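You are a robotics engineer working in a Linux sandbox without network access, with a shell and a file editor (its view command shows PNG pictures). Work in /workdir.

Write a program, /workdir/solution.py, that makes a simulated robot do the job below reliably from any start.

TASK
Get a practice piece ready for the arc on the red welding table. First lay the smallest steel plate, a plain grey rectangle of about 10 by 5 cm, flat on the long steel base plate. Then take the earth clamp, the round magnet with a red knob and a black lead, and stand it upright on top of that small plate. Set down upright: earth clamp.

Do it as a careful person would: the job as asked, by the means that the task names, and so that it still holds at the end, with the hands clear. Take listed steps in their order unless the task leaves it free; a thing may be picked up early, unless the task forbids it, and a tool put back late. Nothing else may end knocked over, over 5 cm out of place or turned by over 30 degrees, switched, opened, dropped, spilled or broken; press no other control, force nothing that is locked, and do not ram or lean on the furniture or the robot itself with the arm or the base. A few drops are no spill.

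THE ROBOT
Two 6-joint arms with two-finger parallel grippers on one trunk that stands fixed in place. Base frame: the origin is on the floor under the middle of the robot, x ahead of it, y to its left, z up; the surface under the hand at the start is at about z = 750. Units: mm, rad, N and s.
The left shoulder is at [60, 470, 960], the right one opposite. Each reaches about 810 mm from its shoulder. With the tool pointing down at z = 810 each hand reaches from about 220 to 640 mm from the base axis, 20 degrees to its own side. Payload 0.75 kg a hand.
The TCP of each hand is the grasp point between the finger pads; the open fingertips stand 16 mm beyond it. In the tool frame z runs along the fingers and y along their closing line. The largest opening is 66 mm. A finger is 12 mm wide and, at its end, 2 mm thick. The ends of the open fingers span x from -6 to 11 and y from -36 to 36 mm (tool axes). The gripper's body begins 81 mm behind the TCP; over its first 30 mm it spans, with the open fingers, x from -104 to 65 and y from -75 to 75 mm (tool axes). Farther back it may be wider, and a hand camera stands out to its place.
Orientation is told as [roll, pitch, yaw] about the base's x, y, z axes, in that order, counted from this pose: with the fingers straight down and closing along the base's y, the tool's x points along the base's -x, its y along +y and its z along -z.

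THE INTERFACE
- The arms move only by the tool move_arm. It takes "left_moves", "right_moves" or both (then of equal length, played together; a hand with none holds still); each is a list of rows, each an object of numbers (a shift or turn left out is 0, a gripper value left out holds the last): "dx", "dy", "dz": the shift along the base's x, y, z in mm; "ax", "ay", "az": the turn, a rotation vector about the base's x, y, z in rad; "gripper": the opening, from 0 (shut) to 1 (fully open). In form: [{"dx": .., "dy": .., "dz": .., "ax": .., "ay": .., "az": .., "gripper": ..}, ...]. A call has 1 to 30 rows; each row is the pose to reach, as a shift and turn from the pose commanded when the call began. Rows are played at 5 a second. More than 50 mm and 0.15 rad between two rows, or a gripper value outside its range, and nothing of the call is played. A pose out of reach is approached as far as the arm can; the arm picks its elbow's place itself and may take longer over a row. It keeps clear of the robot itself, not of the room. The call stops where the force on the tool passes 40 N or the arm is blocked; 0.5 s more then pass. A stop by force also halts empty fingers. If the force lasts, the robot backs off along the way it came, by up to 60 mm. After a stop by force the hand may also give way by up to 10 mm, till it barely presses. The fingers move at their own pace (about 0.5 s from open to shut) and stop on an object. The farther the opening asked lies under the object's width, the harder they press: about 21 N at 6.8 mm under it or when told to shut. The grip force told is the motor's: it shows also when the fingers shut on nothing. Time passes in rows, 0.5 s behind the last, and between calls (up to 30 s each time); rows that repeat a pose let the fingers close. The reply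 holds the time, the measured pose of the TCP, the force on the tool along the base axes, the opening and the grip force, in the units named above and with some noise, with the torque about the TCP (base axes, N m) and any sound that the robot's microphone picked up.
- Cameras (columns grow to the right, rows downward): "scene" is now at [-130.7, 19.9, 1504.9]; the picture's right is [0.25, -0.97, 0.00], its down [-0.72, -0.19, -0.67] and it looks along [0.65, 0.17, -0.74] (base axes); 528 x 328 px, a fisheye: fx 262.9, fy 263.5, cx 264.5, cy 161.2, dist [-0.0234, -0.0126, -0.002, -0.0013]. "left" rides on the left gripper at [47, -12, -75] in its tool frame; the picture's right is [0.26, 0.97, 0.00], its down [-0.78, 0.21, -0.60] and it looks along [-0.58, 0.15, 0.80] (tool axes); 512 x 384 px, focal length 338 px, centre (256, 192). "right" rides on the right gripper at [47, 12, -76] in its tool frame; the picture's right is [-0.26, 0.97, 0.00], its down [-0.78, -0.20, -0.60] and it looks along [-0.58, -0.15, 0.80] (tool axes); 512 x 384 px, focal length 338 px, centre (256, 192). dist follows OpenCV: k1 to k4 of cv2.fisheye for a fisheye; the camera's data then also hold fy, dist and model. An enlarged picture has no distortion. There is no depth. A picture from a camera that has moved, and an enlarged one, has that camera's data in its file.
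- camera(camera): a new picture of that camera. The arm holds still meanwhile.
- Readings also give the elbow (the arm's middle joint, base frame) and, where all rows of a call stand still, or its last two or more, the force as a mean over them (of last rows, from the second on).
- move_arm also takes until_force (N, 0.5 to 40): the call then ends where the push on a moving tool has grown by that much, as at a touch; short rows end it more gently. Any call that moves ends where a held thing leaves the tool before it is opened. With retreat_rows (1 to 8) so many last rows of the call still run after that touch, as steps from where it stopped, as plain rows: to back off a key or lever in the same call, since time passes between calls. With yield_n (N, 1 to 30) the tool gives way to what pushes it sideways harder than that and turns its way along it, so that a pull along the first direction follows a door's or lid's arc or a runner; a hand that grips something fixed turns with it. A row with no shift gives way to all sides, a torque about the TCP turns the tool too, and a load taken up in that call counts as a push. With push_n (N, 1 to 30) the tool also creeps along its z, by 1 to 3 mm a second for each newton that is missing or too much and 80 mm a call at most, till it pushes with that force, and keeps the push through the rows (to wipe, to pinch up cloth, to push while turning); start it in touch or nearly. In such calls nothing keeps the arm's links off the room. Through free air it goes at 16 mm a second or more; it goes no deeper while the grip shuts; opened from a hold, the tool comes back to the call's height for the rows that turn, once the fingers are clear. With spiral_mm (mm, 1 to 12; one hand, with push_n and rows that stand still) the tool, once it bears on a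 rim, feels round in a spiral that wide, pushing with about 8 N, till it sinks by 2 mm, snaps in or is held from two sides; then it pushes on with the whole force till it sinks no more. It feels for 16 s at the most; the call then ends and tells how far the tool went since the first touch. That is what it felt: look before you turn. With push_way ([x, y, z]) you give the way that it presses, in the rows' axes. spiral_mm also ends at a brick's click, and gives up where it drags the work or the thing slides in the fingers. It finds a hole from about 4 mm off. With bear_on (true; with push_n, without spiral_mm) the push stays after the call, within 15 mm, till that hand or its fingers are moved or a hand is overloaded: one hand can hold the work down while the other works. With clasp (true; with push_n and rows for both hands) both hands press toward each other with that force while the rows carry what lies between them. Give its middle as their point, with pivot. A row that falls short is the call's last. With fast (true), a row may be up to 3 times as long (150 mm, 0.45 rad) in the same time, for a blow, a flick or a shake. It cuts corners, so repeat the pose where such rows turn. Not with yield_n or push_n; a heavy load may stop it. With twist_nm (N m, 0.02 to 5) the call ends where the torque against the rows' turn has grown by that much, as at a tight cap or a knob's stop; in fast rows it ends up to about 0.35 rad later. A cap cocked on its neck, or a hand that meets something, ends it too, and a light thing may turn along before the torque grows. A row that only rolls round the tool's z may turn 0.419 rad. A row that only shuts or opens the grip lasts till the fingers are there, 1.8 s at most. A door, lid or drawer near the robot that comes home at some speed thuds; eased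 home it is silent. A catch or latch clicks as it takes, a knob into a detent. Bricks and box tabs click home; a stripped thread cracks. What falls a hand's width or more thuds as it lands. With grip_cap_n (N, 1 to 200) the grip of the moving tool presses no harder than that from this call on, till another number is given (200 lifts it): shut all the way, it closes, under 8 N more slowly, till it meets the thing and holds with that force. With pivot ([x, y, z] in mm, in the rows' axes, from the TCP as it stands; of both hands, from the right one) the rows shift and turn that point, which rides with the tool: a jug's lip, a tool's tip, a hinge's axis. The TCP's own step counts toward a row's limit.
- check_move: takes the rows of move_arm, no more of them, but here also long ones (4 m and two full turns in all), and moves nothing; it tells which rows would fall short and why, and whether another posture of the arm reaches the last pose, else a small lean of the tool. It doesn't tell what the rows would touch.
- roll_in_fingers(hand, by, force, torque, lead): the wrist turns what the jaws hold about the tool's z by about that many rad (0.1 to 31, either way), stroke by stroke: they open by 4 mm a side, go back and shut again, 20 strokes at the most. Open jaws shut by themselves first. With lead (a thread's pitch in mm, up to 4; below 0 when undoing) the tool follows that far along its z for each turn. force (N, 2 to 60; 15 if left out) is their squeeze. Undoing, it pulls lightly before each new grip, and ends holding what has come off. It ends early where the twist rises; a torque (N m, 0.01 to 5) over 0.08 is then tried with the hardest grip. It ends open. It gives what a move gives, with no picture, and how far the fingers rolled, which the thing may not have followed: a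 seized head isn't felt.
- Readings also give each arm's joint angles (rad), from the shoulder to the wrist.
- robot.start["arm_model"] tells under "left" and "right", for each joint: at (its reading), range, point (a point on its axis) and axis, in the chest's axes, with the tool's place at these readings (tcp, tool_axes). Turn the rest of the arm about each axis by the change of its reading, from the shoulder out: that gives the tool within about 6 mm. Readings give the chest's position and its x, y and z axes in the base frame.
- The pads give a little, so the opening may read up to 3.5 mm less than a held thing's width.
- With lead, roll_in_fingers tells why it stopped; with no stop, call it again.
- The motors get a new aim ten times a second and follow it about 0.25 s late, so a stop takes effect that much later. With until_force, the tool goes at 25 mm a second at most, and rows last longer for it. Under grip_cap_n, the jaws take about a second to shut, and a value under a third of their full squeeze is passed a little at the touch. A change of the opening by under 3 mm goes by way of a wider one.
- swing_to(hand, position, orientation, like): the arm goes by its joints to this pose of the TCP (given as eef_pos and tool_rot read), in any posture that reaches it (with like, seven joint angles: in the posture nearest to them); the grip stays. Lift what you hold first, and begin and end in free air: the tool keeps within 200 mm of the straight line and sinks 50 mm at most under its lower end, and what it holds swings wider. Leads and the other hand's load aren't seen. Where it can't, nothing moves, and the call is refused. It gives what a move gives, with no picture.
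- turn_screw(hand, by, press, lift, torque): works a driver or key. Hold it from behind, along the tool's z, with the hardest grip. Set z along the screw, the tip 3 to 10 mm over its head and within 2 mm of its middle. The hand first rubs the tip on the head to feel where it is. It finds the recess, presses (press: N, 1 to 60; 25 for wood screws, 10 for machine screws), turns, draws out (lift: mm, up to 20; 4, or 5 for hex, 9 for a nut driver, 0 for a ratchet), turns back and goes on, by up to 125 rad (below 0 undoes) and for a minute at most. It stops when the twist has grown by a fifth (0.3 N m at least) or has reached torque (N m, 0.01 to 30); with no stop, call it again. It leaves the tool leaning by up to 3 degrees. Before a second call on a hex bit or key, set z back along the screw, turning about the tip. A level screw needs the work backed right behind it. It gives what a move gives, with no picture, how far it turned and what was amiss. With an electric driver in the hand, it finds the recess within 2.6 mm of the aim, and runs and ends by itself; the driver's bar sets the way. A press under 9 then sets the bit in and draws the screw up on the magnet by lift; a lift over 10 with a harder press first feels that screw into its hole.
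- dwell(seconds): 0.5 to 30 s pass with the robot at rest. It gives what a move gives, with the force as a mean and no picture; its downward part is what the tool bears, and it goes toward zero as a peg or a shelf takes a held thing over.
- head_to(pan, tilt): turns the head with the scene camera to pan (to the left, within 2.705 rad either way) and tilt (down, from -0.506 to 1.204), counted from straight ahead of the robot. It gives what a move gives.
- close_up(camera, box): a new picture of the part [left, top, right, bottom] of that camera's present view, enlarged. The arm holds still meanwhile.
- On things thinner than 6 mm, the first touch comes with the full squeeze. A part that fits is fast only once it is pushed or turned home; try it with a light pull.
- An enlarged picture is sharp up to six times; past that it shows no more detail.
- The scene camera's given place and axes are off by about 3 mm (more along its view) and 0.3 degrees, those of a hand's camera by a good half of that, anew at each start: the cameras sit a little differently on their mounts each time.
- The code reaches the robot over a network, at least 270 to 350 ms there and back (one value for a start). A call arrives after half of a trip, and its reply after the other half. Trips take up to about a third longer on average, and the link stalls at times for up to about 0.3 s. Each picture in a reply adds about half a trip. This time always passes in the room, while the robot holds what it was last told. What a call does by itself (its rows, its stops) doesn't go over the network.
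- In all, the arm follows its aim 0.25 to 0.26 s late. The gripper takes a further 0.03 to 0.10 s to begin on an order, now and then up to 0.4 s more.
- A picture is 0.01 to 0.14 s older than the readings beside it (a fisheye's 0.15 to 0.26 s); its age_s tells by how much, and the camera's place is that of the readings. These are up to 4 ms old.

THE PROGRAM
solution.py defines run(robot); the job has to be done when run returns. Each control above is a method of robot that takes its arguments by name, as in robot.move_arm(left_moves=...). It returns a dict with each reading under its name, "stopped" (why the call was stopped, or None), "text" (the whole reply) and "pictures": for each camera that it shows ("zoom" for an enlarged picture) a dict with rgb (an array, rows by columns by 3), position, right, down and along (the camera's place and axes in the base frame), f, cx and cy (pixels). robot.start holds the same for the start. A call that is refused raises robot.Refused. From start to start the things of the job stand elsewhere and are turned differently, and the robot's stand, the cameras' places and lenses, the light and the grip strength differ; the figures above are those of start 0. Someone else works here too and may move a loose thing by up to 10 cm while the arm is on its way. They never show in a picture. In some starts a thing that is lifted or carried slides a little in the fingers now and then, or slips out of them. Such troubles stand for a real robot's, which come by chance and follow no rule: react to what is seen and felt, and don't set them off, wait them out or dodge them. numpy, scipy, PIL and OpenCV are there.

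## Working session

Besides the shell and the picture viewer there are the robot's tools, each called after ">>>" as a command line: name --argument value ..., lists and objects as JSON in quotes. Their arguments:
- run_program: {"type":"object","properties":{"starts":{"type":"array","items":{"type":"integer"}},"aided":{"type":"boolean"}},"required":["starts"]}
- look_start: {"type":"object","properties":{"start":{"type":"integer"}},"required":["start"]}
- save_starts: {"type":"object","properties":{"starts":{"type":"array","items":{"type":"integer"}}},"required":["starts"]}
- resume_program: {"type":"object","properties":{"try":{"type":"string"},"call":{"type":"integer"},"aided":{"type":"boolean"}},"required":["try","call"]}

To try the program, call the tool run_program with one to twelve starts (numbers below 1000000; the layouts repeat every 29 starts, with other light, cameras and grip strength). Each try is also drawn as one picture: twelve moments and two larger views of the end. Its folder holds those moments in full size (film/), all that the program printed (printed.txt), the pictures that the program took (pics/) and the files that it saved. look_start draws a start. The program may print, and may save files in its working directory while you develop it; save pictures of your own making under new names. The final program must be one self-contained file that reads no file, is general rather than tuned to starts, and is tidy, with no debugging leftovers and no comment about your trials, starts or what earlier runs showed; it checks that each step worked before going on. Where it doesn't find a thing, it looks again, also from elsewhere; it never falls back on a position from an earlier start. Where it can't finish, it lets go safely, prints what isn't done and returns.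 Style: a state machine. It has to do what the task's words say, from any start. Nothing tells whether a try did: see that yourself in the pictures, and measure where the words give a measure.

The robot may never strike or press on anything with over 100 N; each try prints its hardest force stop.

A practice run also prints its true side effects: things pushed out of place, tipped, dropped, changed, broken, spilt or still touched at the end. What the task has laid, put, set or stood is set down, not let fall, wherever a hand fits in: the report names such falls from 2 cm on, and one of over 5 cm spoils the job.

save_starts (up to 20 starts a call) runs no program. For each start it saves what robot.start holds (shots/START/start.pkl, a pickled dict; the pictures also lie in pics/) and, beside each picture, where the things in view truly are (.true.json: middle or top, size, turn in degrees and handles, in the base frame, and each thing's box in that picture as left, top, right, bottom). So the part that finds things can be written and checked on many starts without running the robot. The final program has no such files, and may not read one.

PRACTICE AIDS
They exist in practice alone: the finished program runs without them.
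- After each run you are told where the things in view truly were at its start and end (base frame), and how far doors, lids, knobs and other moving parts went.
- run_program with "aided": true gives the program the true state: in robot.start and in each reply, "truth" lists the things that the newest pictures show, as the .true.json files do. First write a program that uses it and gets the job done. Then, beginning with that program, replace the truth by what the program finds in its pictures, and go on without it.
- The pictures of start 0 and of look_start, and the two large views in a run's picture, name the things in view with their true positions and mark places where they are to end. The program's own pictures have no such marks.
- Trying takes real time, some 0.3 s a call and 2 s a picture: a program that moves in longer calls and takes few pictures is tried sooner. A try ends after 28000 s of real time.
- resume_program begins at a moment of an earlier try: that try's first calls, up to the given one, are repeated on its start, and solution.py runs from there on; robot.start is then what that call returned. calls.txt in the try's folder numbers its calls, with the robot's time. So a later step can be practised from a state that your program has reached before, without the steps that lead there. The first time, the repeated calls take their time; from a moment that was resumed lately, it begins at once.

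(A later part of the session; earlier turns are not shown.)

View /tmp/m.png

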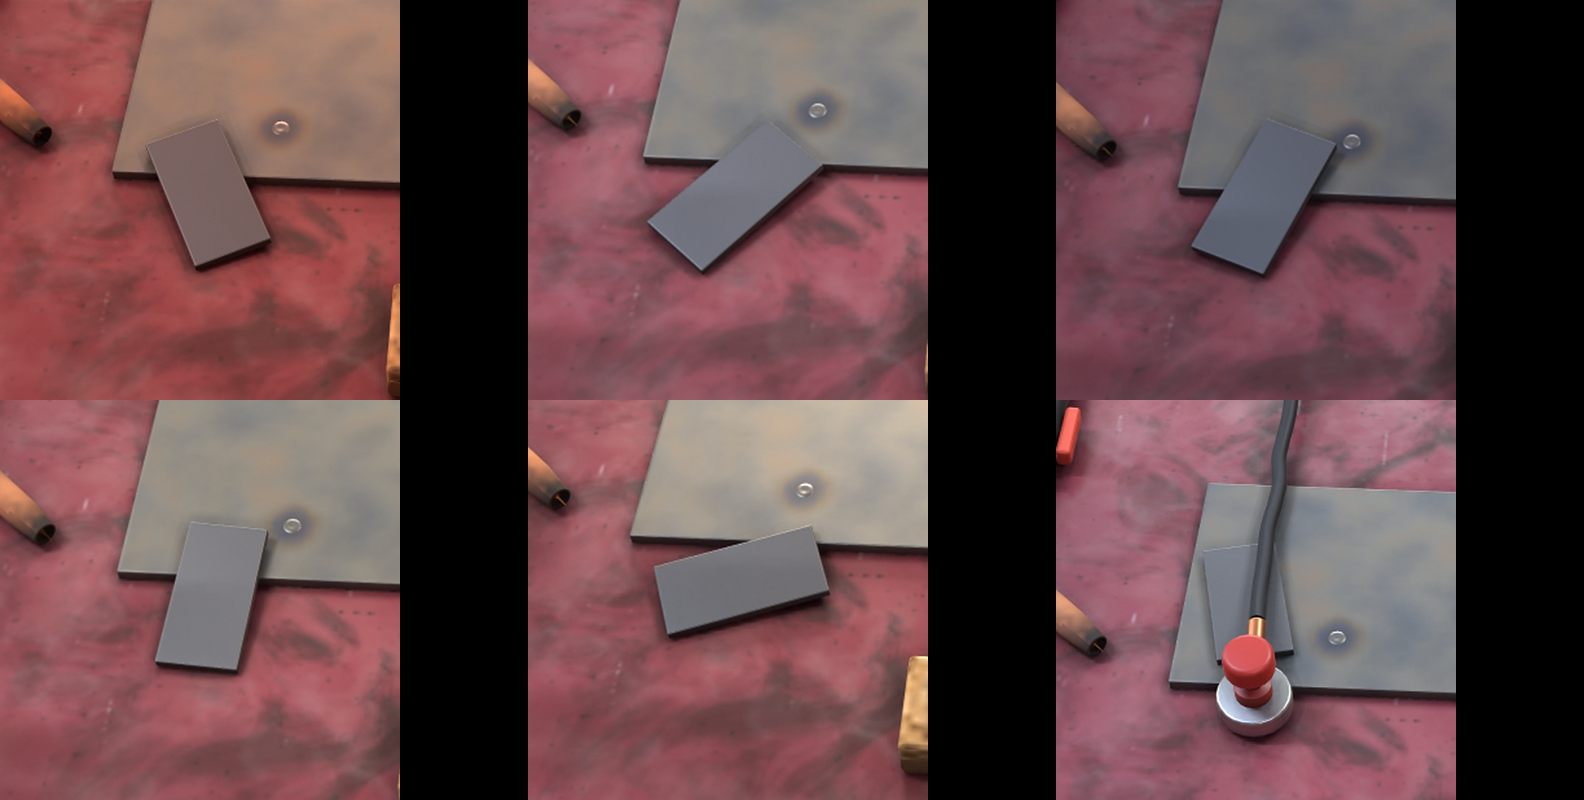

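```bash
cd /workdir; wc -l dev/p*.py; cat dev/p1_see.py
```

```text
  421 dev/p1_see.py
  125 dev/p2_map.py
  286 dev/p3_arm.py
  426 dev/p4_job.py
    7 dev/pics.py
   46 dev/proto.py
   26 dev/proto2.py
 1337 total
"""Lay the small steel plate on the base plate, then stand the earth clamp on it.

The head camera maps the table.  Hand pictures are matched to that map to learn where
the hand truly is, and each thing is measured again just before it is gripped or used.
Lengths are in mm.  A hand pose is [x, y, z, yaw, pitch]; pitch < 0 leans the tips forward.
"""
import copy
from dataclasses import dataclass

import cv2
import numpy as np
from scipy import ndimage
from scipy.spatial.transform import Rotation

TABLE = 750.0
AREA = np.array([[170.0, -480.0], [850.0, 520.0]])     # the part of the table that is mapped
STAND_FRONT, STAND_HEIGHTS = 177.5, (790.0, 833.0)     # the robot's stand overhangs the table

BASE_SIZE = np.array([470.0, 185.0, 8.0])
COUPON_SIZE = np.array([100.0, 50.0, 6.0])             # the small plate
KNOB_HEIGHT, KNOB_WIDTH = 47.0, 32.0                   # where the clamp is gripped
KNOB_RINGS = np.array([(13, 37), (16, 43), (16, 52), (13, 56)], float)     # radius, height
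NECK_RINGS = np.array([(12, 14), (12, 23)], float)
DISC_RINGS = np.array([(24, 0), (23.5, 14)], float)

UP = np.array([0.0, 0.0, 1.0])


# ---------------------------------------------------------------- geometry

def unit(v):
    return v / np.maximum(np.linalg.norm(v, axis=-1, keepdims=True), 1e-9)


def turn(vector):
    return Rotation.from_rotvec(vector).as_matrix()


def turn_vector(matrix):
    return Rotation.from_matrix(matrix).as_rotvec()


def wrap(angle, period=2 * np.pi):
    return (angle + period / 2) % period - period / 2


def heading(yaw):
    return np.stack([np.cos(yaw), np.sin(yaw), np.zeros_like(yaw, float)], -1)


def lattice(*ranges):
    return np.stack(np.meshgrid(*ranges, indexing="ij"), -1).astype(float)


def square(centre, half):
    return centre[:3] + lattice([-half, half], [-half, half], [0]).reshape(-1, 3)


def tool_axes(yaw, pitch):
    """The tool's x, y and z as columns."""
    yaw, pitch = np.broadcast_arrays(yaw, pitch)
    ahead, cos, sin = heading(yaw), np.cos(pitch)[..., None], np.sin(pitch)[..., None]
    return np.stack([sin * UP - cos * ahead, heading(yaw + np.pi / 2), -sin * ahead - cos * UP], -1)


def climb(score, start, spread, blurs):
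    """Cross-entropy search for the best score(tries, blur), from blurred to sharp."""
    random = np.random.default_rng(0)
    mean, cover = np.array(start, float), np.diag(np.square(spread))
    for blur in np.repeat(blurs, 6):
        tries = random.multivariate_normal(mean, cover, 40 * len(mean), check_valid="ignore")
        best = tries[np.argsort(-score(tries, blur))[:5 * len(mean)]]
        cover = 0.45 * cover + 0.55 * (best - mean).T @ (best - mean) / len(best)
        mean = best.mean(0)
    return mean


@dataclass
class Slab:
    """A steel plate: the middle of its top face and the way of its long side."""
    top: np.ndarray
    yaw: float
    size: np.ndarray

    def axes(self):
        return turn(self.yaw * UP)

    def local(self, points):
        return (points - self.top) @ self.axes()

    def outside(self, points):
        """How far points lie outside the outline; negative within it."""
        return (abs(self.local(points)) - self.size / 2)[..., :2].max(-1)

    def corners(self):
        box = lattice([-0.5, 0.5], [-0.5, 0.5], [-1, 0]).reshape(-1, 3)
        return self.top + (box * self.size) @ self.axes().T


@dataclass
class Clamp:
    """The earth clamp: the middle of its knob and the way from its foot to the knob."""
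    knob: np.ndarray
    axis: np.ndarray

    def foot(self):
        return self.knob - KNOB_HEIGHT * self.axis

    def tilt(self):
        return np.arccos(np.clip(self.axis[2], -1, 1))

    def hull(self):
        across = unit(np.cross(self.axis, [0.6, 0.8, 0.1]))
        ring = turn(np.outer(np.arange(12) * np.pi / 6, self.axis)) @ across
        return np.concatenate([self.foot() + z * self.axis + r * ring
                               for r, z in np.r_[DISC_RINGS, KNOB_RINGS]])


# ---------------------------------------------------------------- pictures

def blurred(image, sigma):
    return cv2.GaussianBlur(image, (0, 0), float(sigma)).reshape(image.shape)


def lookup(image, pixels):
    """Bilinear samples of an image at an array of (column, row) places."""
    places = pixels.reshape(-1, pixels.shape[-2], 2).astype(np.float32)
    values = cv2.remap(image, places, None, cv2.INTER_LINEAR)
    return values.reshape(pixels.shape[:-1] + image.shape[2:])


def edge_field(rgb):
    """Edge strength from 0 to 1, as a vector at twice the angle of the edge's normal."""
    down, right = np.gradient(blurred(np.sqrt(rgb.astype(np.float32)), 0.8), axis=(0, 1))
    field = np.stack([(right ** 2 - down ** 2).sum(-1), (2 * right * down).sum(-1)], -1)
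    strength = np.sqrt(np.linalg.norm(field, axis=-1, keepdims=True))
    return field / (strength * (strength + 0.25) + 1e-6)


def roughness(rgb):
    """Fine detail from 0 to 1; soft shadows and sheen don't count."""
    tone = np.sqrt(rgb.astype(np.float32))
    detail = np.linalg.norm(blurred(tone, 0.9) - blurred(tone, 1.5), axis=-1)
    return detail ** 2 / (detail ** 2 + 0.01)


def redness(rgb):
    log = np.log(rgb.astype(np.float32) + 10)
    return log[..., 0] - log[..., 1:].max(-1)


class View:
    """A pinhole picture, its camera's place, and which pixels are not covered."""

    def __init__(self, picture):
        self.rgb = np.ascontiguousarray(picture["rgb"])
        self.pos = np.array(picture["position"], float)
        axes = np.transpose([picture[name] for name in ("right", "down", "along")])
        self.axes = Rotation.from_matrix(axes).as_matrix()
        self.focal = picture["f"]
        self.centre = np.array([picture["cx"], picture["cy"]]) - 0.5
        self.free = np.zeros(self.rgb.shape[:2], np.uint8)
        self.free[4:-4, 4:-4] = 255
        self.layers = {}

    def placed(self, pos, axes):
        other = copy.copy(self)
        other.pos, other.axes = pos, axes
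        return other

    def project(self, points):
        local = (points - self.pos) @ self.axes
        return self.centre + self.focal * local[..., :2] / np.maximum(local[..., 2:], 1.0)

    def without(self, points, margin=5):
        """This view with the convex body round the points marked as covering it."""
        other = copy.copy(self)
        other.free = self.free.copy()
        hull = cv2.convexHull(self.project(points).round().astype(np.int32))
        cv2.fillConvexPoly(other.free, hull, 0)
        cv2.polylines(other.free, [hull], True, 0, 2 * margin + 1)
        return other

    def shows(self, points):
        shown = lookup(self.free, self.project(points)) > 250
        ray = self.pos - points
        for height in STAND_HEIGHTS:
            share = (height - points[..., 2]) / np.maximum(ray[..., 2], 1.0)
            shown &= (share < 0) | (points[..., 0] + share * ray[..., 0] > STAND_FRONT + 3)
        return shown

    def colours(self, points, step):
        """The colours of a grid of points that lie step mm apart."""
        pixels = step * self.focal / np.linalg.norm(self.pos - points.mean((0, 1)))
        return lookup(self.layer(np.copy, np.clip(round(0.7 * pixels) / 2, 0.3, 3)), self.project(points))

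    def layer(self, kind, blur):
        if (kind, blur) not in self.layers:
            self.layers[kind, blur] = blurred(kind(self.rgb), blur)
        return self.layers[kind, blur]

    def edge_match(self, pixels, normals, blur):
        """How strong the picture's edges are at these pixels, across these unit normals."""
        field = lookup(self.layer(edge_field, blur), pixels)
        x, y = normals[..., 0], normals[..., 1]
        return np.maximum(field[..., 0] * (x * x - y * y) + field[..., 1] * 2 * x * y, 0)


# ---------------------------------------------------------------- finding things

def level_grid(centre, reach, step):
    span = np.arange(-reach, reach + step / 2, step)
    return centre + lattice(span, span, [0])[:, :, 0]


def within(points, centre, reach):
    on_table = ((points[..., :2] > AREA[0]) & (points[..., :2] < AREA[1] - 70)).all(-1)
    return on_table & (np.linalg.norm(points - centre, axis=-1) <= reach)


def find_stand(view):
    """How far ahead, and how skew, the head camera shows the stand's front edge."""
    across = np.linspace(-250, 350, 120)

    def score(tries, blur):
        x, y, z = np.broadcast_arrays(STAND_FRONT + tries[:, :1] - tries[:, 1:] * across, across, STAND_HEIGHTS[1])
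        pixels, red = view.project(np.stack([x, y, z], -1)), view.layer(redness, blur)
        return (lookup(red, pixels - [0, blur]) - lookup(red, pixels + [0, blur])).mean(-1)

    return climb(score, [0, 0], [5.0, 0.006], [3, 1])


def search_slab(view, size, centre, reach, step, plain):
    """Rectangles of that size near centre, seen from above; the likeliest first."""
    points = level_grid(centre, step * np.ceil((reach + 0.6 * size[0]) / step), step)
    shown = cv2.erode(view.shows(points).astype(np.float32), np.ones((7, 7)))
    rgb = view.colours(points, step)
    layers = np.dstack([edge_field(rgb), plain * roughness(rgb), shown])
    near = within(points, centre, reach).astype(np.uint8)
    middle, (length, width) = len(points) // 2, (size[:2] / step / 2).round().astype(int)
    inner = (2 * width - 9, 2 * length - 9)
    found = []
    for yaw in np.linspace(0, np.pi, int(1.5 * length), endpoint=False):
        spin = cv2.getRotationMatrix2D((middle, middle), -np.degrees(yaw), 1)
        first, second, rough, seen = cv2.split(cv2.warpAffine(layers, spin, shown.shape))
        across = first * np.cos(2 * yaw) - second * np.sin(2 * yaw)
        weakness = 0.0
        for axis, sign, away, half in ((1, 1, width, length), (0, -1, length, width)):
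            line = cv2.dilate(np.maximum(sign * across, 0), np.ones(np.roll((3, 1), axis)))
            line = cv2.blur(seen * line + (1 - seen) * 0.45, np.roll((2 * half - 1, 1), axis).tolist())
            weak = 0.25 / (line * line + 1e-3)
            weakness = weakness + np.roll(weak, away, axis) + np.roll(weak, -away, axis)
        share = cv2.blur(seen, inner)
        score = 1 / np.sqrt(weakness) - cv2.blur(seen * rough, inner) / (abs(share) + 1e-6)
        score[(share < 0.2) | (cv2.warpAffine(near, spin, shown.shape) == 0)] = -1
        cell = np.unravel_index(score.argmax(), score.shape)
        top = centre + turn(yaw * UP) @ np.r_[np.array(cell) - middle, 0] * step
        found.append((score[cell], Slab(top, yaw, size)))
    slabs = []
    for score, slab in sorted(found, key=lambda pair: -pair[0]):
        if score > 0.25 and all(np.linalg.norm(slab.top - other.top) > 15 for other in slabs):
            slabs.append(slab)
    return slabs[:3]


def fit_slab(view, slab, spread=3.0):
    """How clear each visible side is, and the slab, once it is laid onto the picture's edges."""
    lines, ways, sides = [], [], []
    for side, outward in enumerate(heading(np.arange(4) * np.pi / 2)):
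        way = np.cross(UP, outward)
        edge = (outward + np.linspace(-0.92, 0.92, 24)[:, None] * way) * slab.size / 2
        facing = (slab.local(view.pos) - edge[0]) @ outward > 0
        for depth in (0, slab.size[2]) if facing else (0,):
            lines.append(edge - depth * UP)
            ways.append([way])
            sides.append(side)
    lines, ways, sides = np.array(lines), np.array(ways), np.array(sides)
    shown = view.shows(slab.top + lines @ slab.axes().T)

    def match(tries, blur):
        axes = turn(-tries[:, 2:] * UP)[:, None]
        points = np.c_[tries[:, :2], np.full(len(tries), slab.top[2])][:, None, None] + lines @ axes
        pixels = view.project(points)
        along = unit(view.project(points + ways @ axes) - pixels)
        return shown * view.edge_match(pixels, along[..., ::-1] * [1, -1], blur)

    scale = view.focal / np.linalg.norm(slab.top - view.pos)
    blurs = np.maximum(np.round(np.array([2.0, 1.0, 0.4]) * scale), 0.7)
    best = climb(lambda tries, blur: match(tries, blur).sum((1, 2)), [*slab.top[:2], slab.yaw],
                 [spread, spread, 1.7 * spread / slab.size[0]], blurs)
    counts = shown.sum(-1)
    clear = match(best[None], blurs[-1])[0].sum(-1) / np.maximum(counts, 1)
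    visible = [clear[(sides == side) & (counts > 4)].max() for side in set(sides[counts > 4])]
    note("sides", visible)
    return np.array(visible if len(visible) > 2 else [0.0]), Slab(np.r_[best[:2], slab.top[2]], best[2], slab.size)


def slid(view, point, height):
    """The point at that height which looks to be in the same place."""
    return view.pos + (point - view.pos) * (height - view.pos[2]) / (point[..., 2:] - view.pos[2])


def find_base(view, earlier):
    """The base plate; where it was seen earlier, one side may be hidden."""
    if earlier:
        sides, base = fit_slab(view, earlier)
        if np.sort(sides)[-3:].min() > 0.4:
            return base
    centre = np.r_[AREA.mean(0), TABLE + BASE_SIZE[2]]
    for guess in search_slab(view, BASE_SIZE, centre, 330, 5.0, plain=False):
        sides, base = fit_slab(view, guess)
        if sides.min() > 0.3:
            return base
    return None


def find_coupon(view, base, near, reach):
    """The plain rectangle near that place, on the table or on the base plate."""
    def level(point):
        return (base.top[2] if base.outside(point) < 0 else TABLE) + COUPON_SIZE[2]

    for guess in search_slab(view, COUPON_SIZE, np.r_[near[:2], level(near)], reach, 2.0, plain=True):
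        guess.top = slid(view, guess.top, level(guess.top))
        sides, coupon = fit_slab(view, guess)
        if sides.min() > 0.25 and sides.mean() > 0.52:
            return coupon
    return None


def confirm_coupon(view, guess, spreads=(1.5, 7.0)):
    """The small plate where it is expected; there a side may be faint or hidden."""
    fits = []
    for spread, turned in zip(np.repeat(spreads, 3), [0, -0.015, 0.015] * len(spreads)):
        _, rough = fit_slab(view, Slab(guess.top, guess.yaw + turned * spread, COUPON_SIZE), spread)
        sides, coupon = fit_slab(view, rough, 1.5)
        fits.append((np.sqrt(np.sort(sides)[-3:]).mean() ** 2, sides.sum(), coupon))
    score, _, coupon = max(fits, key=lambda fit: fit[0] + 0.1 * fit[1])
    note("under", sorted(fit[0] for fit in fits))
    return coupon if score > 0.4 else None


def outline(view, knobs, axes, rings):
    """Points on the outline of a turned part of the clamp, and their normals in the picture."""
    sight = knobs + axes * (rings[:, 1].mean() - KNOB_HEIGHT) - view.pos
    lean = rings[:, 0].max() / np.linalg.norm(sight, axis=-1)[:, None, None]
    first = unit(np.cross(sight, view.axes[:, 1]))
    normals = heading(np.arange(36) * np.pi / 18) @ np.stack([first, np.cross(unit(sight), first), first], 1)
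    normals -= lean * unit(sight)[:, None]
    along = (normals * axes[:, None]).sum(-1, keepdims=True)
    radial = normals - along * axes[:, None]
    ring = rings[(along * rings[:, 1] + np.linalg.norm(radial, axis=-1, keepdims=True) * rings[:, 0]).argmax(-1)]
    points = knobs[:, None] + axes[:, None] * (ring[..., 1:] - KNOB_HEIGHT) + unit(radial) * ring[..., :1]
    return points, unit(normals @ view.axes[:, :2])


def clamp_match(view, knobs, axes, blur):
    """How well the knob, the neck and the disc of each guess lie on the picture's edges."""
    matches = []
    for rings, red, covers in ((KNOB_RINGS, True, ()), (NECK_RINGS, True, ((0, 19),)),
                               (DISC_RINGS, False, ((0, 19), (-28, 13))),
                               (DISC_RINGS[1:], False, ((0, 19), (-28, 13)))):
        points, normals = outline(view, knobs, axes, rings)
        usual = points.mean(0)
        shown = view.shows(usual)
        for height, radius in covers:
            ball = (knobs + height * axes).mean(0) - view.pos
            shown &= np.linalg.norm(np.cross(unit(usual - view.pos), ball), axis=-1) > radius
        pixels = view.project(points)
        if red:
            inside, outside = (lookup(view.layer(redness, blur), pixels + side * blur * normals) for side in (-1, 1))
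            match = np.tanh((inside - outside) / 0.3)
        else:
            match = view.edge_match(pixels, normals, blur)
        matches.append((match * shown).sum(-1) / max(shown.sum(), 14))
    return np.array(matches)


def fit_clamp(view, guess, shift, depth, tilt):
    """The clamp's pose near a guess (within about these spreads), and the fit's score."""
    sight = unit(guess.knob - view.pos)
    first = unit(np.cross(sight, view.axes[:, 1]))
    ways = np.array([first, np.cross(sight, first), sight])
    sideways = unit(np.cross(guess.axis, first))
    leans = np.array([sideways, np.cross(guess.axis, sideways)])

    def poses(tries):
        return guess.knob + tries[:, :3] @ ways, unit(guess.axis + tries[:, 3:] @ leans)

    def score(tries, blur):
        return np.average(clamp_match(view, *poses(tries), blur), 0, [2.0, 0.7, 1.0, 1.0])

    scale = view.focal / np.linalg.norm(guess.knob - view.pos)
    blurs = np.maximum(np.round(np.minimum([2.0, 1.0, 0.5, 0.3], shift) * scale), 1)
    best = climb(score, np.zeros(5), [shift, shift, depth, tilt, tilt], blurs)[None]
    knobs, axes = poses(best)
    note("clamp parts", clamp_match(view, knobs, axes, blurs[-1])[:, 0])
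    return score(best, blurs[-1])[0], Clamp(knobs[0], axes[0])


def red_spots(view, centre, reach, count):
    """The places on the level through centre that look most like the red knob."""
    points = level_grid(centre, reach + 20, 2.0)
    disc = cv2.getStructuringElement(cv2.MORPH_ELLIPSE, (11, 11))
    score = blurred(cv2.erode(redness(view.colours(points, 2.0)), disc), 1.5)
    score[~view.shows(points) | ~within(points, centre, reach)] = -9
    spots = []
    for _ in range(count):
        cell = np.unravel_index(score.argmax(), score.shape)
        note("spot", score[cell])
        spots.append(points[cell])
        score[np.linalg.norm(points - points[cell], axis=-1) < 45] = -9
    return spots


def find_clamp(view, near, reach, depth):
    """The standing clamp whose knob looks to be near that place, give or take depth along the sight."""
    for spot in red_spots(view, near, reach, 1):
        score, clamp = fit_clamp(view, Clamp(spot, UP), 3.0, depth, 0.06)
        if score > 0.45:
            return clamp
    return None
```

```bash
cd /workdir; cat dev/p2_map.py; cat dev/p3_arm.py
```

```text
# ---------------------------------------------------------------- the table

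def texture(rgb, valid, fine, coarse):
    """Marks of a middling size in brightness and hue, at an even contrast."""
    log = np.log(rgb.astype(np.float32) + 8)
    layers = np.stack([log.mean(-1), 1.5 * (log[..., 0] - log[..., 2])], -1)
    weight = valid.astype(np.float32)[..., None]

    def smooth(image, sigma):
        return blurred(image * weight, sigma) / np.maximum(blurred(weight, sigma), 1e-3)

    band = smooth(layers, fine) - smooth(layers, coarse)
    return weight * band / np.sqrt(smooth((band * band).sum(-1, keepdims=True), 1.5 * coarse) + 0.006 ** 2)


class Table:
    """The head camera's picture of the table, with the plates that lie on it."""
    CELL = 3.0
    CLUTTER = 32.0     # how high anything unknown is taken to stand

    def __init__(self, view, base, coupon, clamp):
        self.view, self.base, self.clamp = view, base, clamp
        self.slabs = [slab for slab in (base, coupon) if slab]
        points = self.grid(*AREA, self.CELL)
        edges = np.linalg.norm(lookup(view.layer(edge_field, 0.3), view.project(points)), axis=-1)
        busy = (edges > np.where(base.outside(points) < -12, 0.65, 0.75)) & view.shows(points - [6, 0, 0])
        for slab in self.slabs:
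            for level in (slab.top[2], slab.top[2] - slab.size[2]):
                busy &= abs(slab.outside(slid(view, points, level))) > 9
        self.to_marks = self.CELL * ndimage.distance_transform_edt(~busy)
        busy = ndimage.binary_fill_holes(ndimage.binary_closing(busy, np.ones((5, 5))))
        labels, _ = ndimage.label(ndimage.binary_opening(busy, np.ones((3, 3))))
        bulky = (labels > 0) & (np.bincount(labels.ravel())[labels] * self.CELL ** 2 > 900)
        self.to_clutter = self.CELL * ndimage.distance_transform_edt(~bulky)

    def grid(self, low, high, step):
        low, high = np.maximum(low, AREA[0]), np.minimum(high, AREA[1])
        points = lattice(np.arange(low[0], high[0], step), np.arange(low[1], high[1], step), [TABLE])[:, :, 0]
        for slab in self.slabs:
            points[slab.outside(points) < 0, 2] = slab.top[2]
        return points

    def at(self, layer, points):
        cells = np.clip((points[..., :2] - AREA[0]) / self.CELL + 0.5, 0, np.array(layer.shape) - 1).astype(int)
        return layer[cells[..., 0], cells[..., 1]]

    def clearance(self, points, things):
        """The gap between each set of points and the nearest of the named things."""
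        height, gap = points[..., 2], np.full(points.shape[:-1], 99.0)
        if "clutter" in things:
            gap = np.minimum(gap, np.maximum(self.at(self.to_clutter, points), height - TABLE - self.CLUTTER))
        if "base" in things:
            gap = np.minimum(gap, np.maximum(self.base.outside(points), height - self.base.top[2]))
        if "stand" in things:
            under, over = STAND_HEIGHTS[0] - height, height - STAND_HEIGHTS[1]
            gap = np.minimum(gap, np.maximum(points[..., 0] - STAND_FRONT, np.maximum(under, over)))
        if "clamp" in things and self.clamp:
            away = points - self.clamp.knob
            gap = np.minimum(gap, np.maximum(np.linalg.norm(away[..., :2], axis=-1) - 24, away[..., 2] - 10))
        return gap.min(-1)

    def seen(self, view, points):
        """The colours of points on the table, and which of them can be trusted."""
        rgb, ray = lookup(view.rgb, view.project(points)), view.pos - points
        valid = view.shows(points) & (np.linalg.norm(ray[..., :2], axis=-1) < 2.6 * ray[..., 2])
        for slab in self.slabs:
            valid &= (points[..., 2] >= slab.top[2]) | (slab.outside(slid(view, points, slab.top[2])) > 1.5)
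        valid &= self.at(self.to_clutter, points) > 0
        return rgb, valid & (rgb.max(-1) > 55) & (rgb.min(-1) < 240)

    def footprint(self, view):
        height = view.pos[2] - TABLE
        middle = view.pos + view.axes[:, 2] * height / max(-view.axes[2, 2], 0.67)
        return middle[:2] - 1.5 * height - 30, middle[:2] + 1.5 * height + 30

    def search_turn(self, view, pivot):
        """The turn about the pivot, up to 11 degrees, that best lays the view on the map."""
        points = self.grid(*self.footprint(view), 2.0)
        known = texture(*self.seen(self.view, points), 2, 6)
        rgb, valid = self.seen(view, points)
        if valid.sum() < 900:
            return np.zeros(3)
        pick = np.linspace(0, valid.sum() - 1, 900).astype(int)
        marks, places = texture(rgb, valid, 2, 6)[valid][pick], points[valid][pick]
        tries = lattice(*[np.linspace(-0.19, 0.19, 21)] * 3).reshape(-1, 3)
        tries = tries[np.linalg.norm(tries, axis=1) < 0.2]
        scores = []
        for turns in np.array_split(turn(tries), 10):
            eyes = (pivot + turns @ (view.pos - pivot))[:, None]
            rays = (places - view.pos) @ turns.transpose(0, 2, 1)
            hits = eyes + rays * (places[:, 2:] - eyes[..., 2:]) / rays[..., 2:]
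            scores.append((lookup(known, (hits - points[0, 0])[..., 1::-1] / 2) * marks).sum((1, 2)))
        return tries[np.concatenate(scores).argmax()]

    def register(self, view, pivot, prior, first_turn):
        """The turn about the pivot and the shift that lay the view on the map, and their likeness."""
        change = np.r_[first_turn, 0, 0, 0]
        for step, fine, coarse, rounds in ((3.0, 1.5, 4.5, 6), (2.0, 1, 4, 5), (1.25, 1, 4, 4)):
            points = self.grid(*self.footprint(view), step)
            map_rgb, map_valid = self.seen(self.view, points)
            for _ in range(rounds):
                spin = turn(change[:3])
                moved = view.placed(pivot + spin @ (view.pos - pivot) + change[3:], spin @ view.axes)
                rgb, valid = self.seen(moved, points)
                valid &= map_valid
                inner = cv2.erode(valid.astype(np.uint8), np.ones((3, 3))) > 0
                if inner.sum() * step ** 2 < 1500:
                    return change, 0.0
                old, new = texture(map_rgb, valid, fine, coarse), texture(rgb, valid, fine, coarse)
                both, old_power, new_power = (blurred(product.sum(-1), 2 * coarse)[inner]
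                                              for product in (old * new, old * old, new * new))
                likeness = both / np.sqrt(old_power * new_power + 1e-6)
                by_x, by_y = (slope[inner] for slope in np.gradient((old + new) / 2, step, axis=(0, 1)))
                ray = points[inner] - moved.pos
                slope = np.stack([by_x, by_y, -(by_x * ray[:, :1] + by_y * ray[:, 1:2]) / ray[:, 2:]], -1)
                lever = (points[inner] - pivot - change[3:])[:, None]
                jacobian = np.concatenate([np.cross(lever, slope), slope], -1).reshape(-1, 6)
                misfit = (new - old)[inner].ravel()
                weight = np.repeat(np.clip(likeness, 0.05, 1) ** 3, 2) / (1 + misfit ** 2) * 0.05 / fine ** 2
                weighted = jacobian.T * weight
                update = np.linalg.solve(weighted @ jacobian + prior, weighted @ misfit - prior @ change)
                change = np.r_[turn_vector(turn(update[:3]) @ spin), change[3:] + update[3:]]
        return change, likeness.mean()


# ---------------------------------------------------------------- the arms

class Setback(Exception):
    """A step did not work; the job goes on from a new look at the table."""


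ARM_LENGTH, HAND_LENGTH = 606.0, 200.0     # shoulder to wrist when stretched, wrist to TCP
FINGER_TIP = 16.0


def finger_points(opening, sign, margin=0.0):
    """Points on one finger, in the tool frame."""
    tip = lattice([-8, 7], [0, 3], [FINGER_TIP]).reshape(-1, 3)
    root = lattice([-23, 17], [0, 31 + margin], [-55]).reshape(-1, 3)
    return (np.linspace(tip, root, 6).reshape(-1, 3) + [0, opening / 2, 0]) * [1, sign, 1]


HAND_BODY = np.concatenate([lattice(np.linspace(-104, 65, 8), np.linspace(-75, 75, 7), [-81]).reshape(-1, 3),
                            lattice([32, 62], [-26, 0, 26], [-62]).reshape(-1, 3)])
OPEN_HAND = np.concatenate([finger_points(66, 1), finger_points(66, -1), HAND_BODY])


def placed(points, poses):
    """Points of the tool frame in the base frame, for each pose."""
    return poses[..., None, :3] + points @ np.swapaxes(tool_axes(poses[..., 3], poses[..., 4]), -1, -2)


def raised(pose, height):
    return pose + [0, 0, height, 0, 0]


class Arm:
    """One arm.  Its poses are true ones: the readings, corrected by the joints' offsets."""
    JOINTS = [0, 1, 3, 4, 5, 6]
    LAG = np.radians([0, 0.6, 0.4, 0, 0, 0])     # how far friction keeps each joint behind its aim
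    TRAVEL_HEIGHT = 930.0

    def __init__(self, rig, side):
        self.rig, self.side = rig, side
        start = rig.robot.start
        model, chest, axes = start["arm_model"][side], start["chest position"], np.array(start["chest axes"])
        self.home = np.array(model["at"])[self.JOINTS]
        self.pivots = np.array(model["point"])[self.JOINTS] @ axes + chest
        self.shafts = unit(np.array(model["axis"])[self.JOINTS] @ axes)
        self.tcp = np.array(model["tcp"]) @ axes + chest
        self.tool = Rotation.from_matrix((np.array(model["tool_axes"]) @ axes).T).as_matrix()
        self.shoulder = self.pivots[1]
        self.offset = np.zeros(6)
        self.way = np.zeros(6)     # the way each joint last went, from -1 to 1
        self.calibrated = False
        pos, tool = self.read_frame()
        camera = View(start["pictures"][side])
        self.camera_pos, self.camera_axes = (camera.pos - pos) @ tool, tool.T @ camera.axes

    def reading(self, name):
        return self.rig.readings[f"{self.side}_{name}"]

    def read_frame(self):
        lean = Rotation.from_euler("xyz", self.reading("tool_rot")).as_matrix()
        return np.array(self.reading("eef_pos")), lean @ tool_axes(0.0, 0.0)

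    def forward(self, angles):
        """The TCP, the tool's axes and the Jacobian (turn, shift) at these joint angles."""
        spin, shift, shafts, pivots = np.eye(3), np.zeros(3), [], []
        for shaft, pivot, angle in zip(self.shafts, self.pivots, angles - self.home):
            shafts.append(spin @ shaft)
            pivots.append(spin @ pivot + shift)
            step = turn(shafts[-1] * angle)
            spin, shift = step @ spin, step @ (shift - pivots[-1]) + pivots[-1]
        pos = spin @ self.tcp + shift
        return pos, spin @ self.tool, np.r_[np.transpose(shafts), np.cross(shafts, pos - pivots).T]

    def inverse(self, pos, tool, angles):
        scale = np.repeat([200.0, 1.0], 3)
        for _ in range(30):
            here, axes, jacobian = self.forward(angles)
            error = np.r_[turn_vector(tool @ axes.T), pos - here] * scale
            if np.linalg.norm(error) < 0.02:
                break
            jacobian = jacobian * scale[:, None]
            step = np.linalg.solve(jacobian.T @ jacobian + 25 * np.eye(6), jacobian.T @ error)
            angles = angles + np.clip(step, -0.3, 0.3)
        return angles

    def motors(self, pos, tool):
        return self.inverse(pos, tool, np.array(self.reading("joint angles"))[self.JOINTS])

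    def frame(self):
        return self.forward(self.motors(*self.read_frame()) + self.offset)[:2]

    def bearing(self, points):
        return np.arctan2(points[..., 1] - self.shoulder[1], points[..., 0] - self.shoulder[0])

    def short_of(self, pose, distance, yaw):
        """The pose drawn in along a line of that yaw: the hand sags less if its last corrections reach out."""
        bearing = self.bearing(pose)
        return pose - np.r_[distance * heading(bearing + wrap(yaw - bearing, np.pi)), 0, 0]

    def pose(self):
        pos, tool = self.frame()
        yaw = self.bearing(pos) + wrap(np.arctan2(-tool[0, 1], tool[1, 1]) - self.bearing(pos))
        return np.r_[pos, yaw, np.arctan2(-tool[:, 2] @ heading(yaw), -tool[2, 2])]

    def strain(self, poses):
        """How awkward poses are: stretched out, the wrist straight or wound up, the tool leaning."""
        fingers = tool_axes(poses[..., 3], poses[..., 4])[..., 2]
        wrist = poses[..., :3] - HAND_LENGTH * fingers
        reach, bearing = np.linalg.norm(wrist - self.shoulder, axis=-1), self.bearing(wrist)
        slope = np.arcsin((wrist[..., 2] - self.shoulder[2]) / reach) - np.arccos(np.minimum(reach / ARM_LENGTH, 1))
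        forearm = np.cos(slope)[..., None] * heading(bearing) + np.sin(slope)[..., None] * UP
        bend = np.arccos(np.clip((forearm * fingers).sum(-1), -1, 1))
        excess = np.stack([(reach - 535) / 17, (reach - 596) / 0.5, (0.45 - bend) / 0.08, (bend - 1.9) / 0.05,
                           (abs(poses[..., 3] - bearing) - 2.4) / 0.1])
        return (np.maximum(excess, 0) ** 2).sum(0) + 8 * abs(poses[..., 4])

    def play(self, rows):
        stopped = self.rig.call("move_arm", **{f"{self.side}_moves": rows})["stopped"]
        if stopped:
            self.way = np.zeros(6)
            raise Setback(f"the {self.side} arm {stopped}")

    def move(self, *goals, step=32.0):
        """Go through the goals on straight lines, in rows of step mm, aiming ahead of the joints' lag."""
        pos, tool = self.read_frame()
        path, ways = [self.motors(pos, tool) + self.offset], [self.way]
        here = np.r_[self.pose(), np.arcsin(self.frame()[1][2, 1])]
        for goal in goals:
            goal = np.r_[goal, 0.0]
            rows = max(np.linalg.norm((goal - here)[:3]) / step, np.linalg.norm((goal - here)[3:]) / 0.11, 1)
            for *point, yaw, pitch, roll in np.linspace(here, goal, int(np.ceil(rows)) + 1)[1:]:
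                axes = turn(heading(yaw) * roll) @ tool_axes(yaw, pitch)
                path.append(self.inverse(np.array(point), axes, path[-1]))
                ways.append(np.clip(ways[-1] + (path[-1] - path[-2]) / 0.002, -1, 1))
            here = goal
        path, ways = np.array(path[1:] + path[-1:]), np.array(ways + ways[-1:])
        aims = path - self.offset + ((ways[:-1] + ways[1:]) / 2 - ways[0]) * self.LAG
        self.way = ways[-1]
        for part in np.array_split(aims, len(aims) // 30 + 1):
            frames = [self.forward(aim)[:2] for aim in part]
            self.play([dict(zip(("dx", "dy", "dz", "ax", "ay", "az"),
                                np.r_[point - pos, turn_vector(axes @ tool.T)].tolist())) for point, axes in frames])
            pos, tool = frames[-1]

    def settle(self, goal, step=25.0, tolerance=1.5):
        """Move, then make up for what the soft joints fall short by."""
        for _ in range(5):
            pos, tool = self.frame()
            lean = np.linalg.norm(turn_vector(tool @ tool_axes(*goal[3:]).T))
            if max(np.linalg.norm(pos - goal[:3]), 120 * lean) < tolerance:
                return
            self.move(goal, step=step)
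            step = min(step, 8.0)
        if np.linalg.norm(self.pose()[:3] - goal[:3]) > 10 + tolerance:
            raise Setback(f"the {self.side} hand does not get to its place")

    def touch_down(self, pose):
        """Come down on the pose without rising again; how far above it the hand met something."""
        for height in (18, 14, 11, 9, 7):
            above = self.pose()[2] - pose[2]
            if above > max(height - 6, 4):
                self.move(raised(pose, min(height, above - 1)), step=6)
        return self.feel_down(pose[2])

    def feel_down(self, height):
        """Sink in small steps till the hand stays behind; how far above that height it did."""
        stalled = 0
        for _ in range(36):
            before = self.pose()[2]
            self.play([{"dz": -2.5}] * 2)
            above = self.pose()[2] - height
            push = self.reading("force")[2]
            stalled = stalled + 1 if before - self.pose()[2] < 0.7 and push > 2 else 0
            if stalled >= (2 if above < 4.5 else 5) or (stalled and push > 18):
                self.play([{"dz": 2.5 * stalled + 3}] * 2)
                note("touch", above, stalled)
                return above
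            if above < -12:
                break
        raise Setback("nothing was felt under the hand")

    def grip(self, opening):
        self.play([{"gripper": opening}] * 4)

    def holds(self, width):
        return abs(self.reading("gripper_width") - width) < 4.5

    def cover(self, view):
        """The view without what this hand hides."""
        pos, tool = self.frame()
        for sign in (1, -1):
            view = view.without(pos + finger_points(self.reading("gripper_width"), sign, 5) @ tool.T)
        return view

    def look(self, table, held=None):
        """A hand picture, put where the map says it was taken; this corrects the offsets."""
        picture = View(self.rig.call("camera", camera=self.side)["pictures"][self.side])
        tool = picture.axes @ self.camera_axes.T
        motors = self.motors(picture.pos - tool @ self.camera_pos, tool)

        def place(view):
            pos, tool, _ = self.forward(motors + self.offset)
            return view.placed(pos + tool @ self.camera_pos, tool @ self.camera_axes)

        pos, tool, jacobian = self.forward(motors + self.offset)
        view = self.cover(place(picture))
        ground = view if held is None else view.without(pos + held @ tool.T)
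        for lost in (False, True) if self.calibrated and held is None else (not self.calibrated,):
            spread = np.radians(5.0 if lost else 0.8)
            prior = np.linalg.inv(jacobian @ jacobian.T * spread ** 2 + np.diag(np.repeat([1e-5, 1.0], 3)))
            first_turn = table.search_turn(ground, pos) if lost else np.zeros(3)
            change, likeness = table.register(ground, pos, prior, first_turn)
            note("reg", np.degrees(change[:3]), change[3:], likeness, np.degrees(self.offset))
            if likeness > 0.35:
                self.offset = self.inverse(pos + change[3:], turn(change[:3]) @ tool, motors + self.offset) - motors
                self.calibrated = True
                break
        return place(view)

    def rise(self):
        pose = self.pose()
        if pose[2] < self.TRAVEL_HEIGHT - 40:
            back = -tool_axes(*pose[3:])[:, 2]
            self.move(pose + np.r_[back * (self.TRAVEL_HEIGHT - 10 - pose[2]) / back[2], 0, 0], step=14)

    def hover(self, table, pose):
        """Travel to high over the pose, and on the first visit find out where the hand is."""
        self.rise()
        outward = heading(self.bearing(pose))
        distance = (pose[:3] - self.shoulder) @ outward
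        high = np.r_[(pose[:3] - outward * max(distance - 520, 0))[:2], self.TRAVEL_HEIGHT, pose[3], 0]
        for turned, shift in ((0.5, 0), (0, 50), (1, -40)):
            if self.calibrated:
                break
            self.move(np.r_[high[:3] + [shift, 0, 0], turned * self.bearing(pose), 0])
            self.look(table)
        if not self.calibrated:
            raise Setback(f"the {self.side} hand's pictures don't match the table")
        self.move(high)

    def park(self):
        place = np.array([330.0, self.shoulder[1], 1000.0, 0.0, 0.0])
        if np.linalg.norm(self.pose()[:3] - place[:3]) > 60:
            self.rise()
            self.move(place)


class Rig:
    """The robot with its newest readings, and its head camera."""

    def __init__(self, robot):
        self.robot, self.readings = robot, dict(robot.start)
        self.arms = [Arm(self, side) for side in ("right", "left")]
        self.head, self.head_error = None, (0.0, 0.0)

    def call(self, control, **arguments):
        try:
            reply = getattr(self.robot, control)(**arguments)
        except self.robot.Refused as refusal:
            raise Setback(f"{control} was refused: {refusal}") from refusal
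        self.readings.update(reply)
        return reply

    def aim_head(self, pan, tilt):
        """Turn the head, and true its camera up on the front edge of the robot's own stand."""
        self.call("head_to", pan=pan, tilt=tilt)
        self.call("dwell", seconds=0.5)
        self.head, self.head_error = self.call("camera", camera="scene")["pictures"]["scene"], (0.0, 0.0)
        self.head_error = find_stand(self.overview())

    def overview(self):
        return self.zoom(lattice([215, 800], [-400, 0, 460], [TABLE]).reshape(-1, 3))

    def zoom(self, points):
        """An enlarged head picture that holds the points."""
        head = self.head
        local = (points - head["position"]) @ np.transpose([head["right"], head["down"], head["along"]])
        angle = np.arctan2(np.linalg.norm(local[:, :2], axis=1), local[:, 2])
        angle = angle * np.polyval(np.r_[head["dist"][::-1], 1], angle ** 2)
        pixels = unit(local[:, :2]) * angle[:, None] * [head["f"], head["fy"]] + [head["cx"], head["cy"]]
        box = np.clip([pixels.min(0), pixels.max(0) + 1], 0, head["rgb"].shape[1::-1])
        view = View(self.call("close_up", camera="scene", box=box.astype(int).ravel().tolist())["pictures"]["zoom"])
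        ahead, skew = self.head_error
        edge, spin = np.array([STAND_FRONT, 0, 0]), turn(-skew * UP)
        return view.placed(edge + spin @ (view.pos - edge - [ahead, 0, 0]), spin @ view.axes)
```

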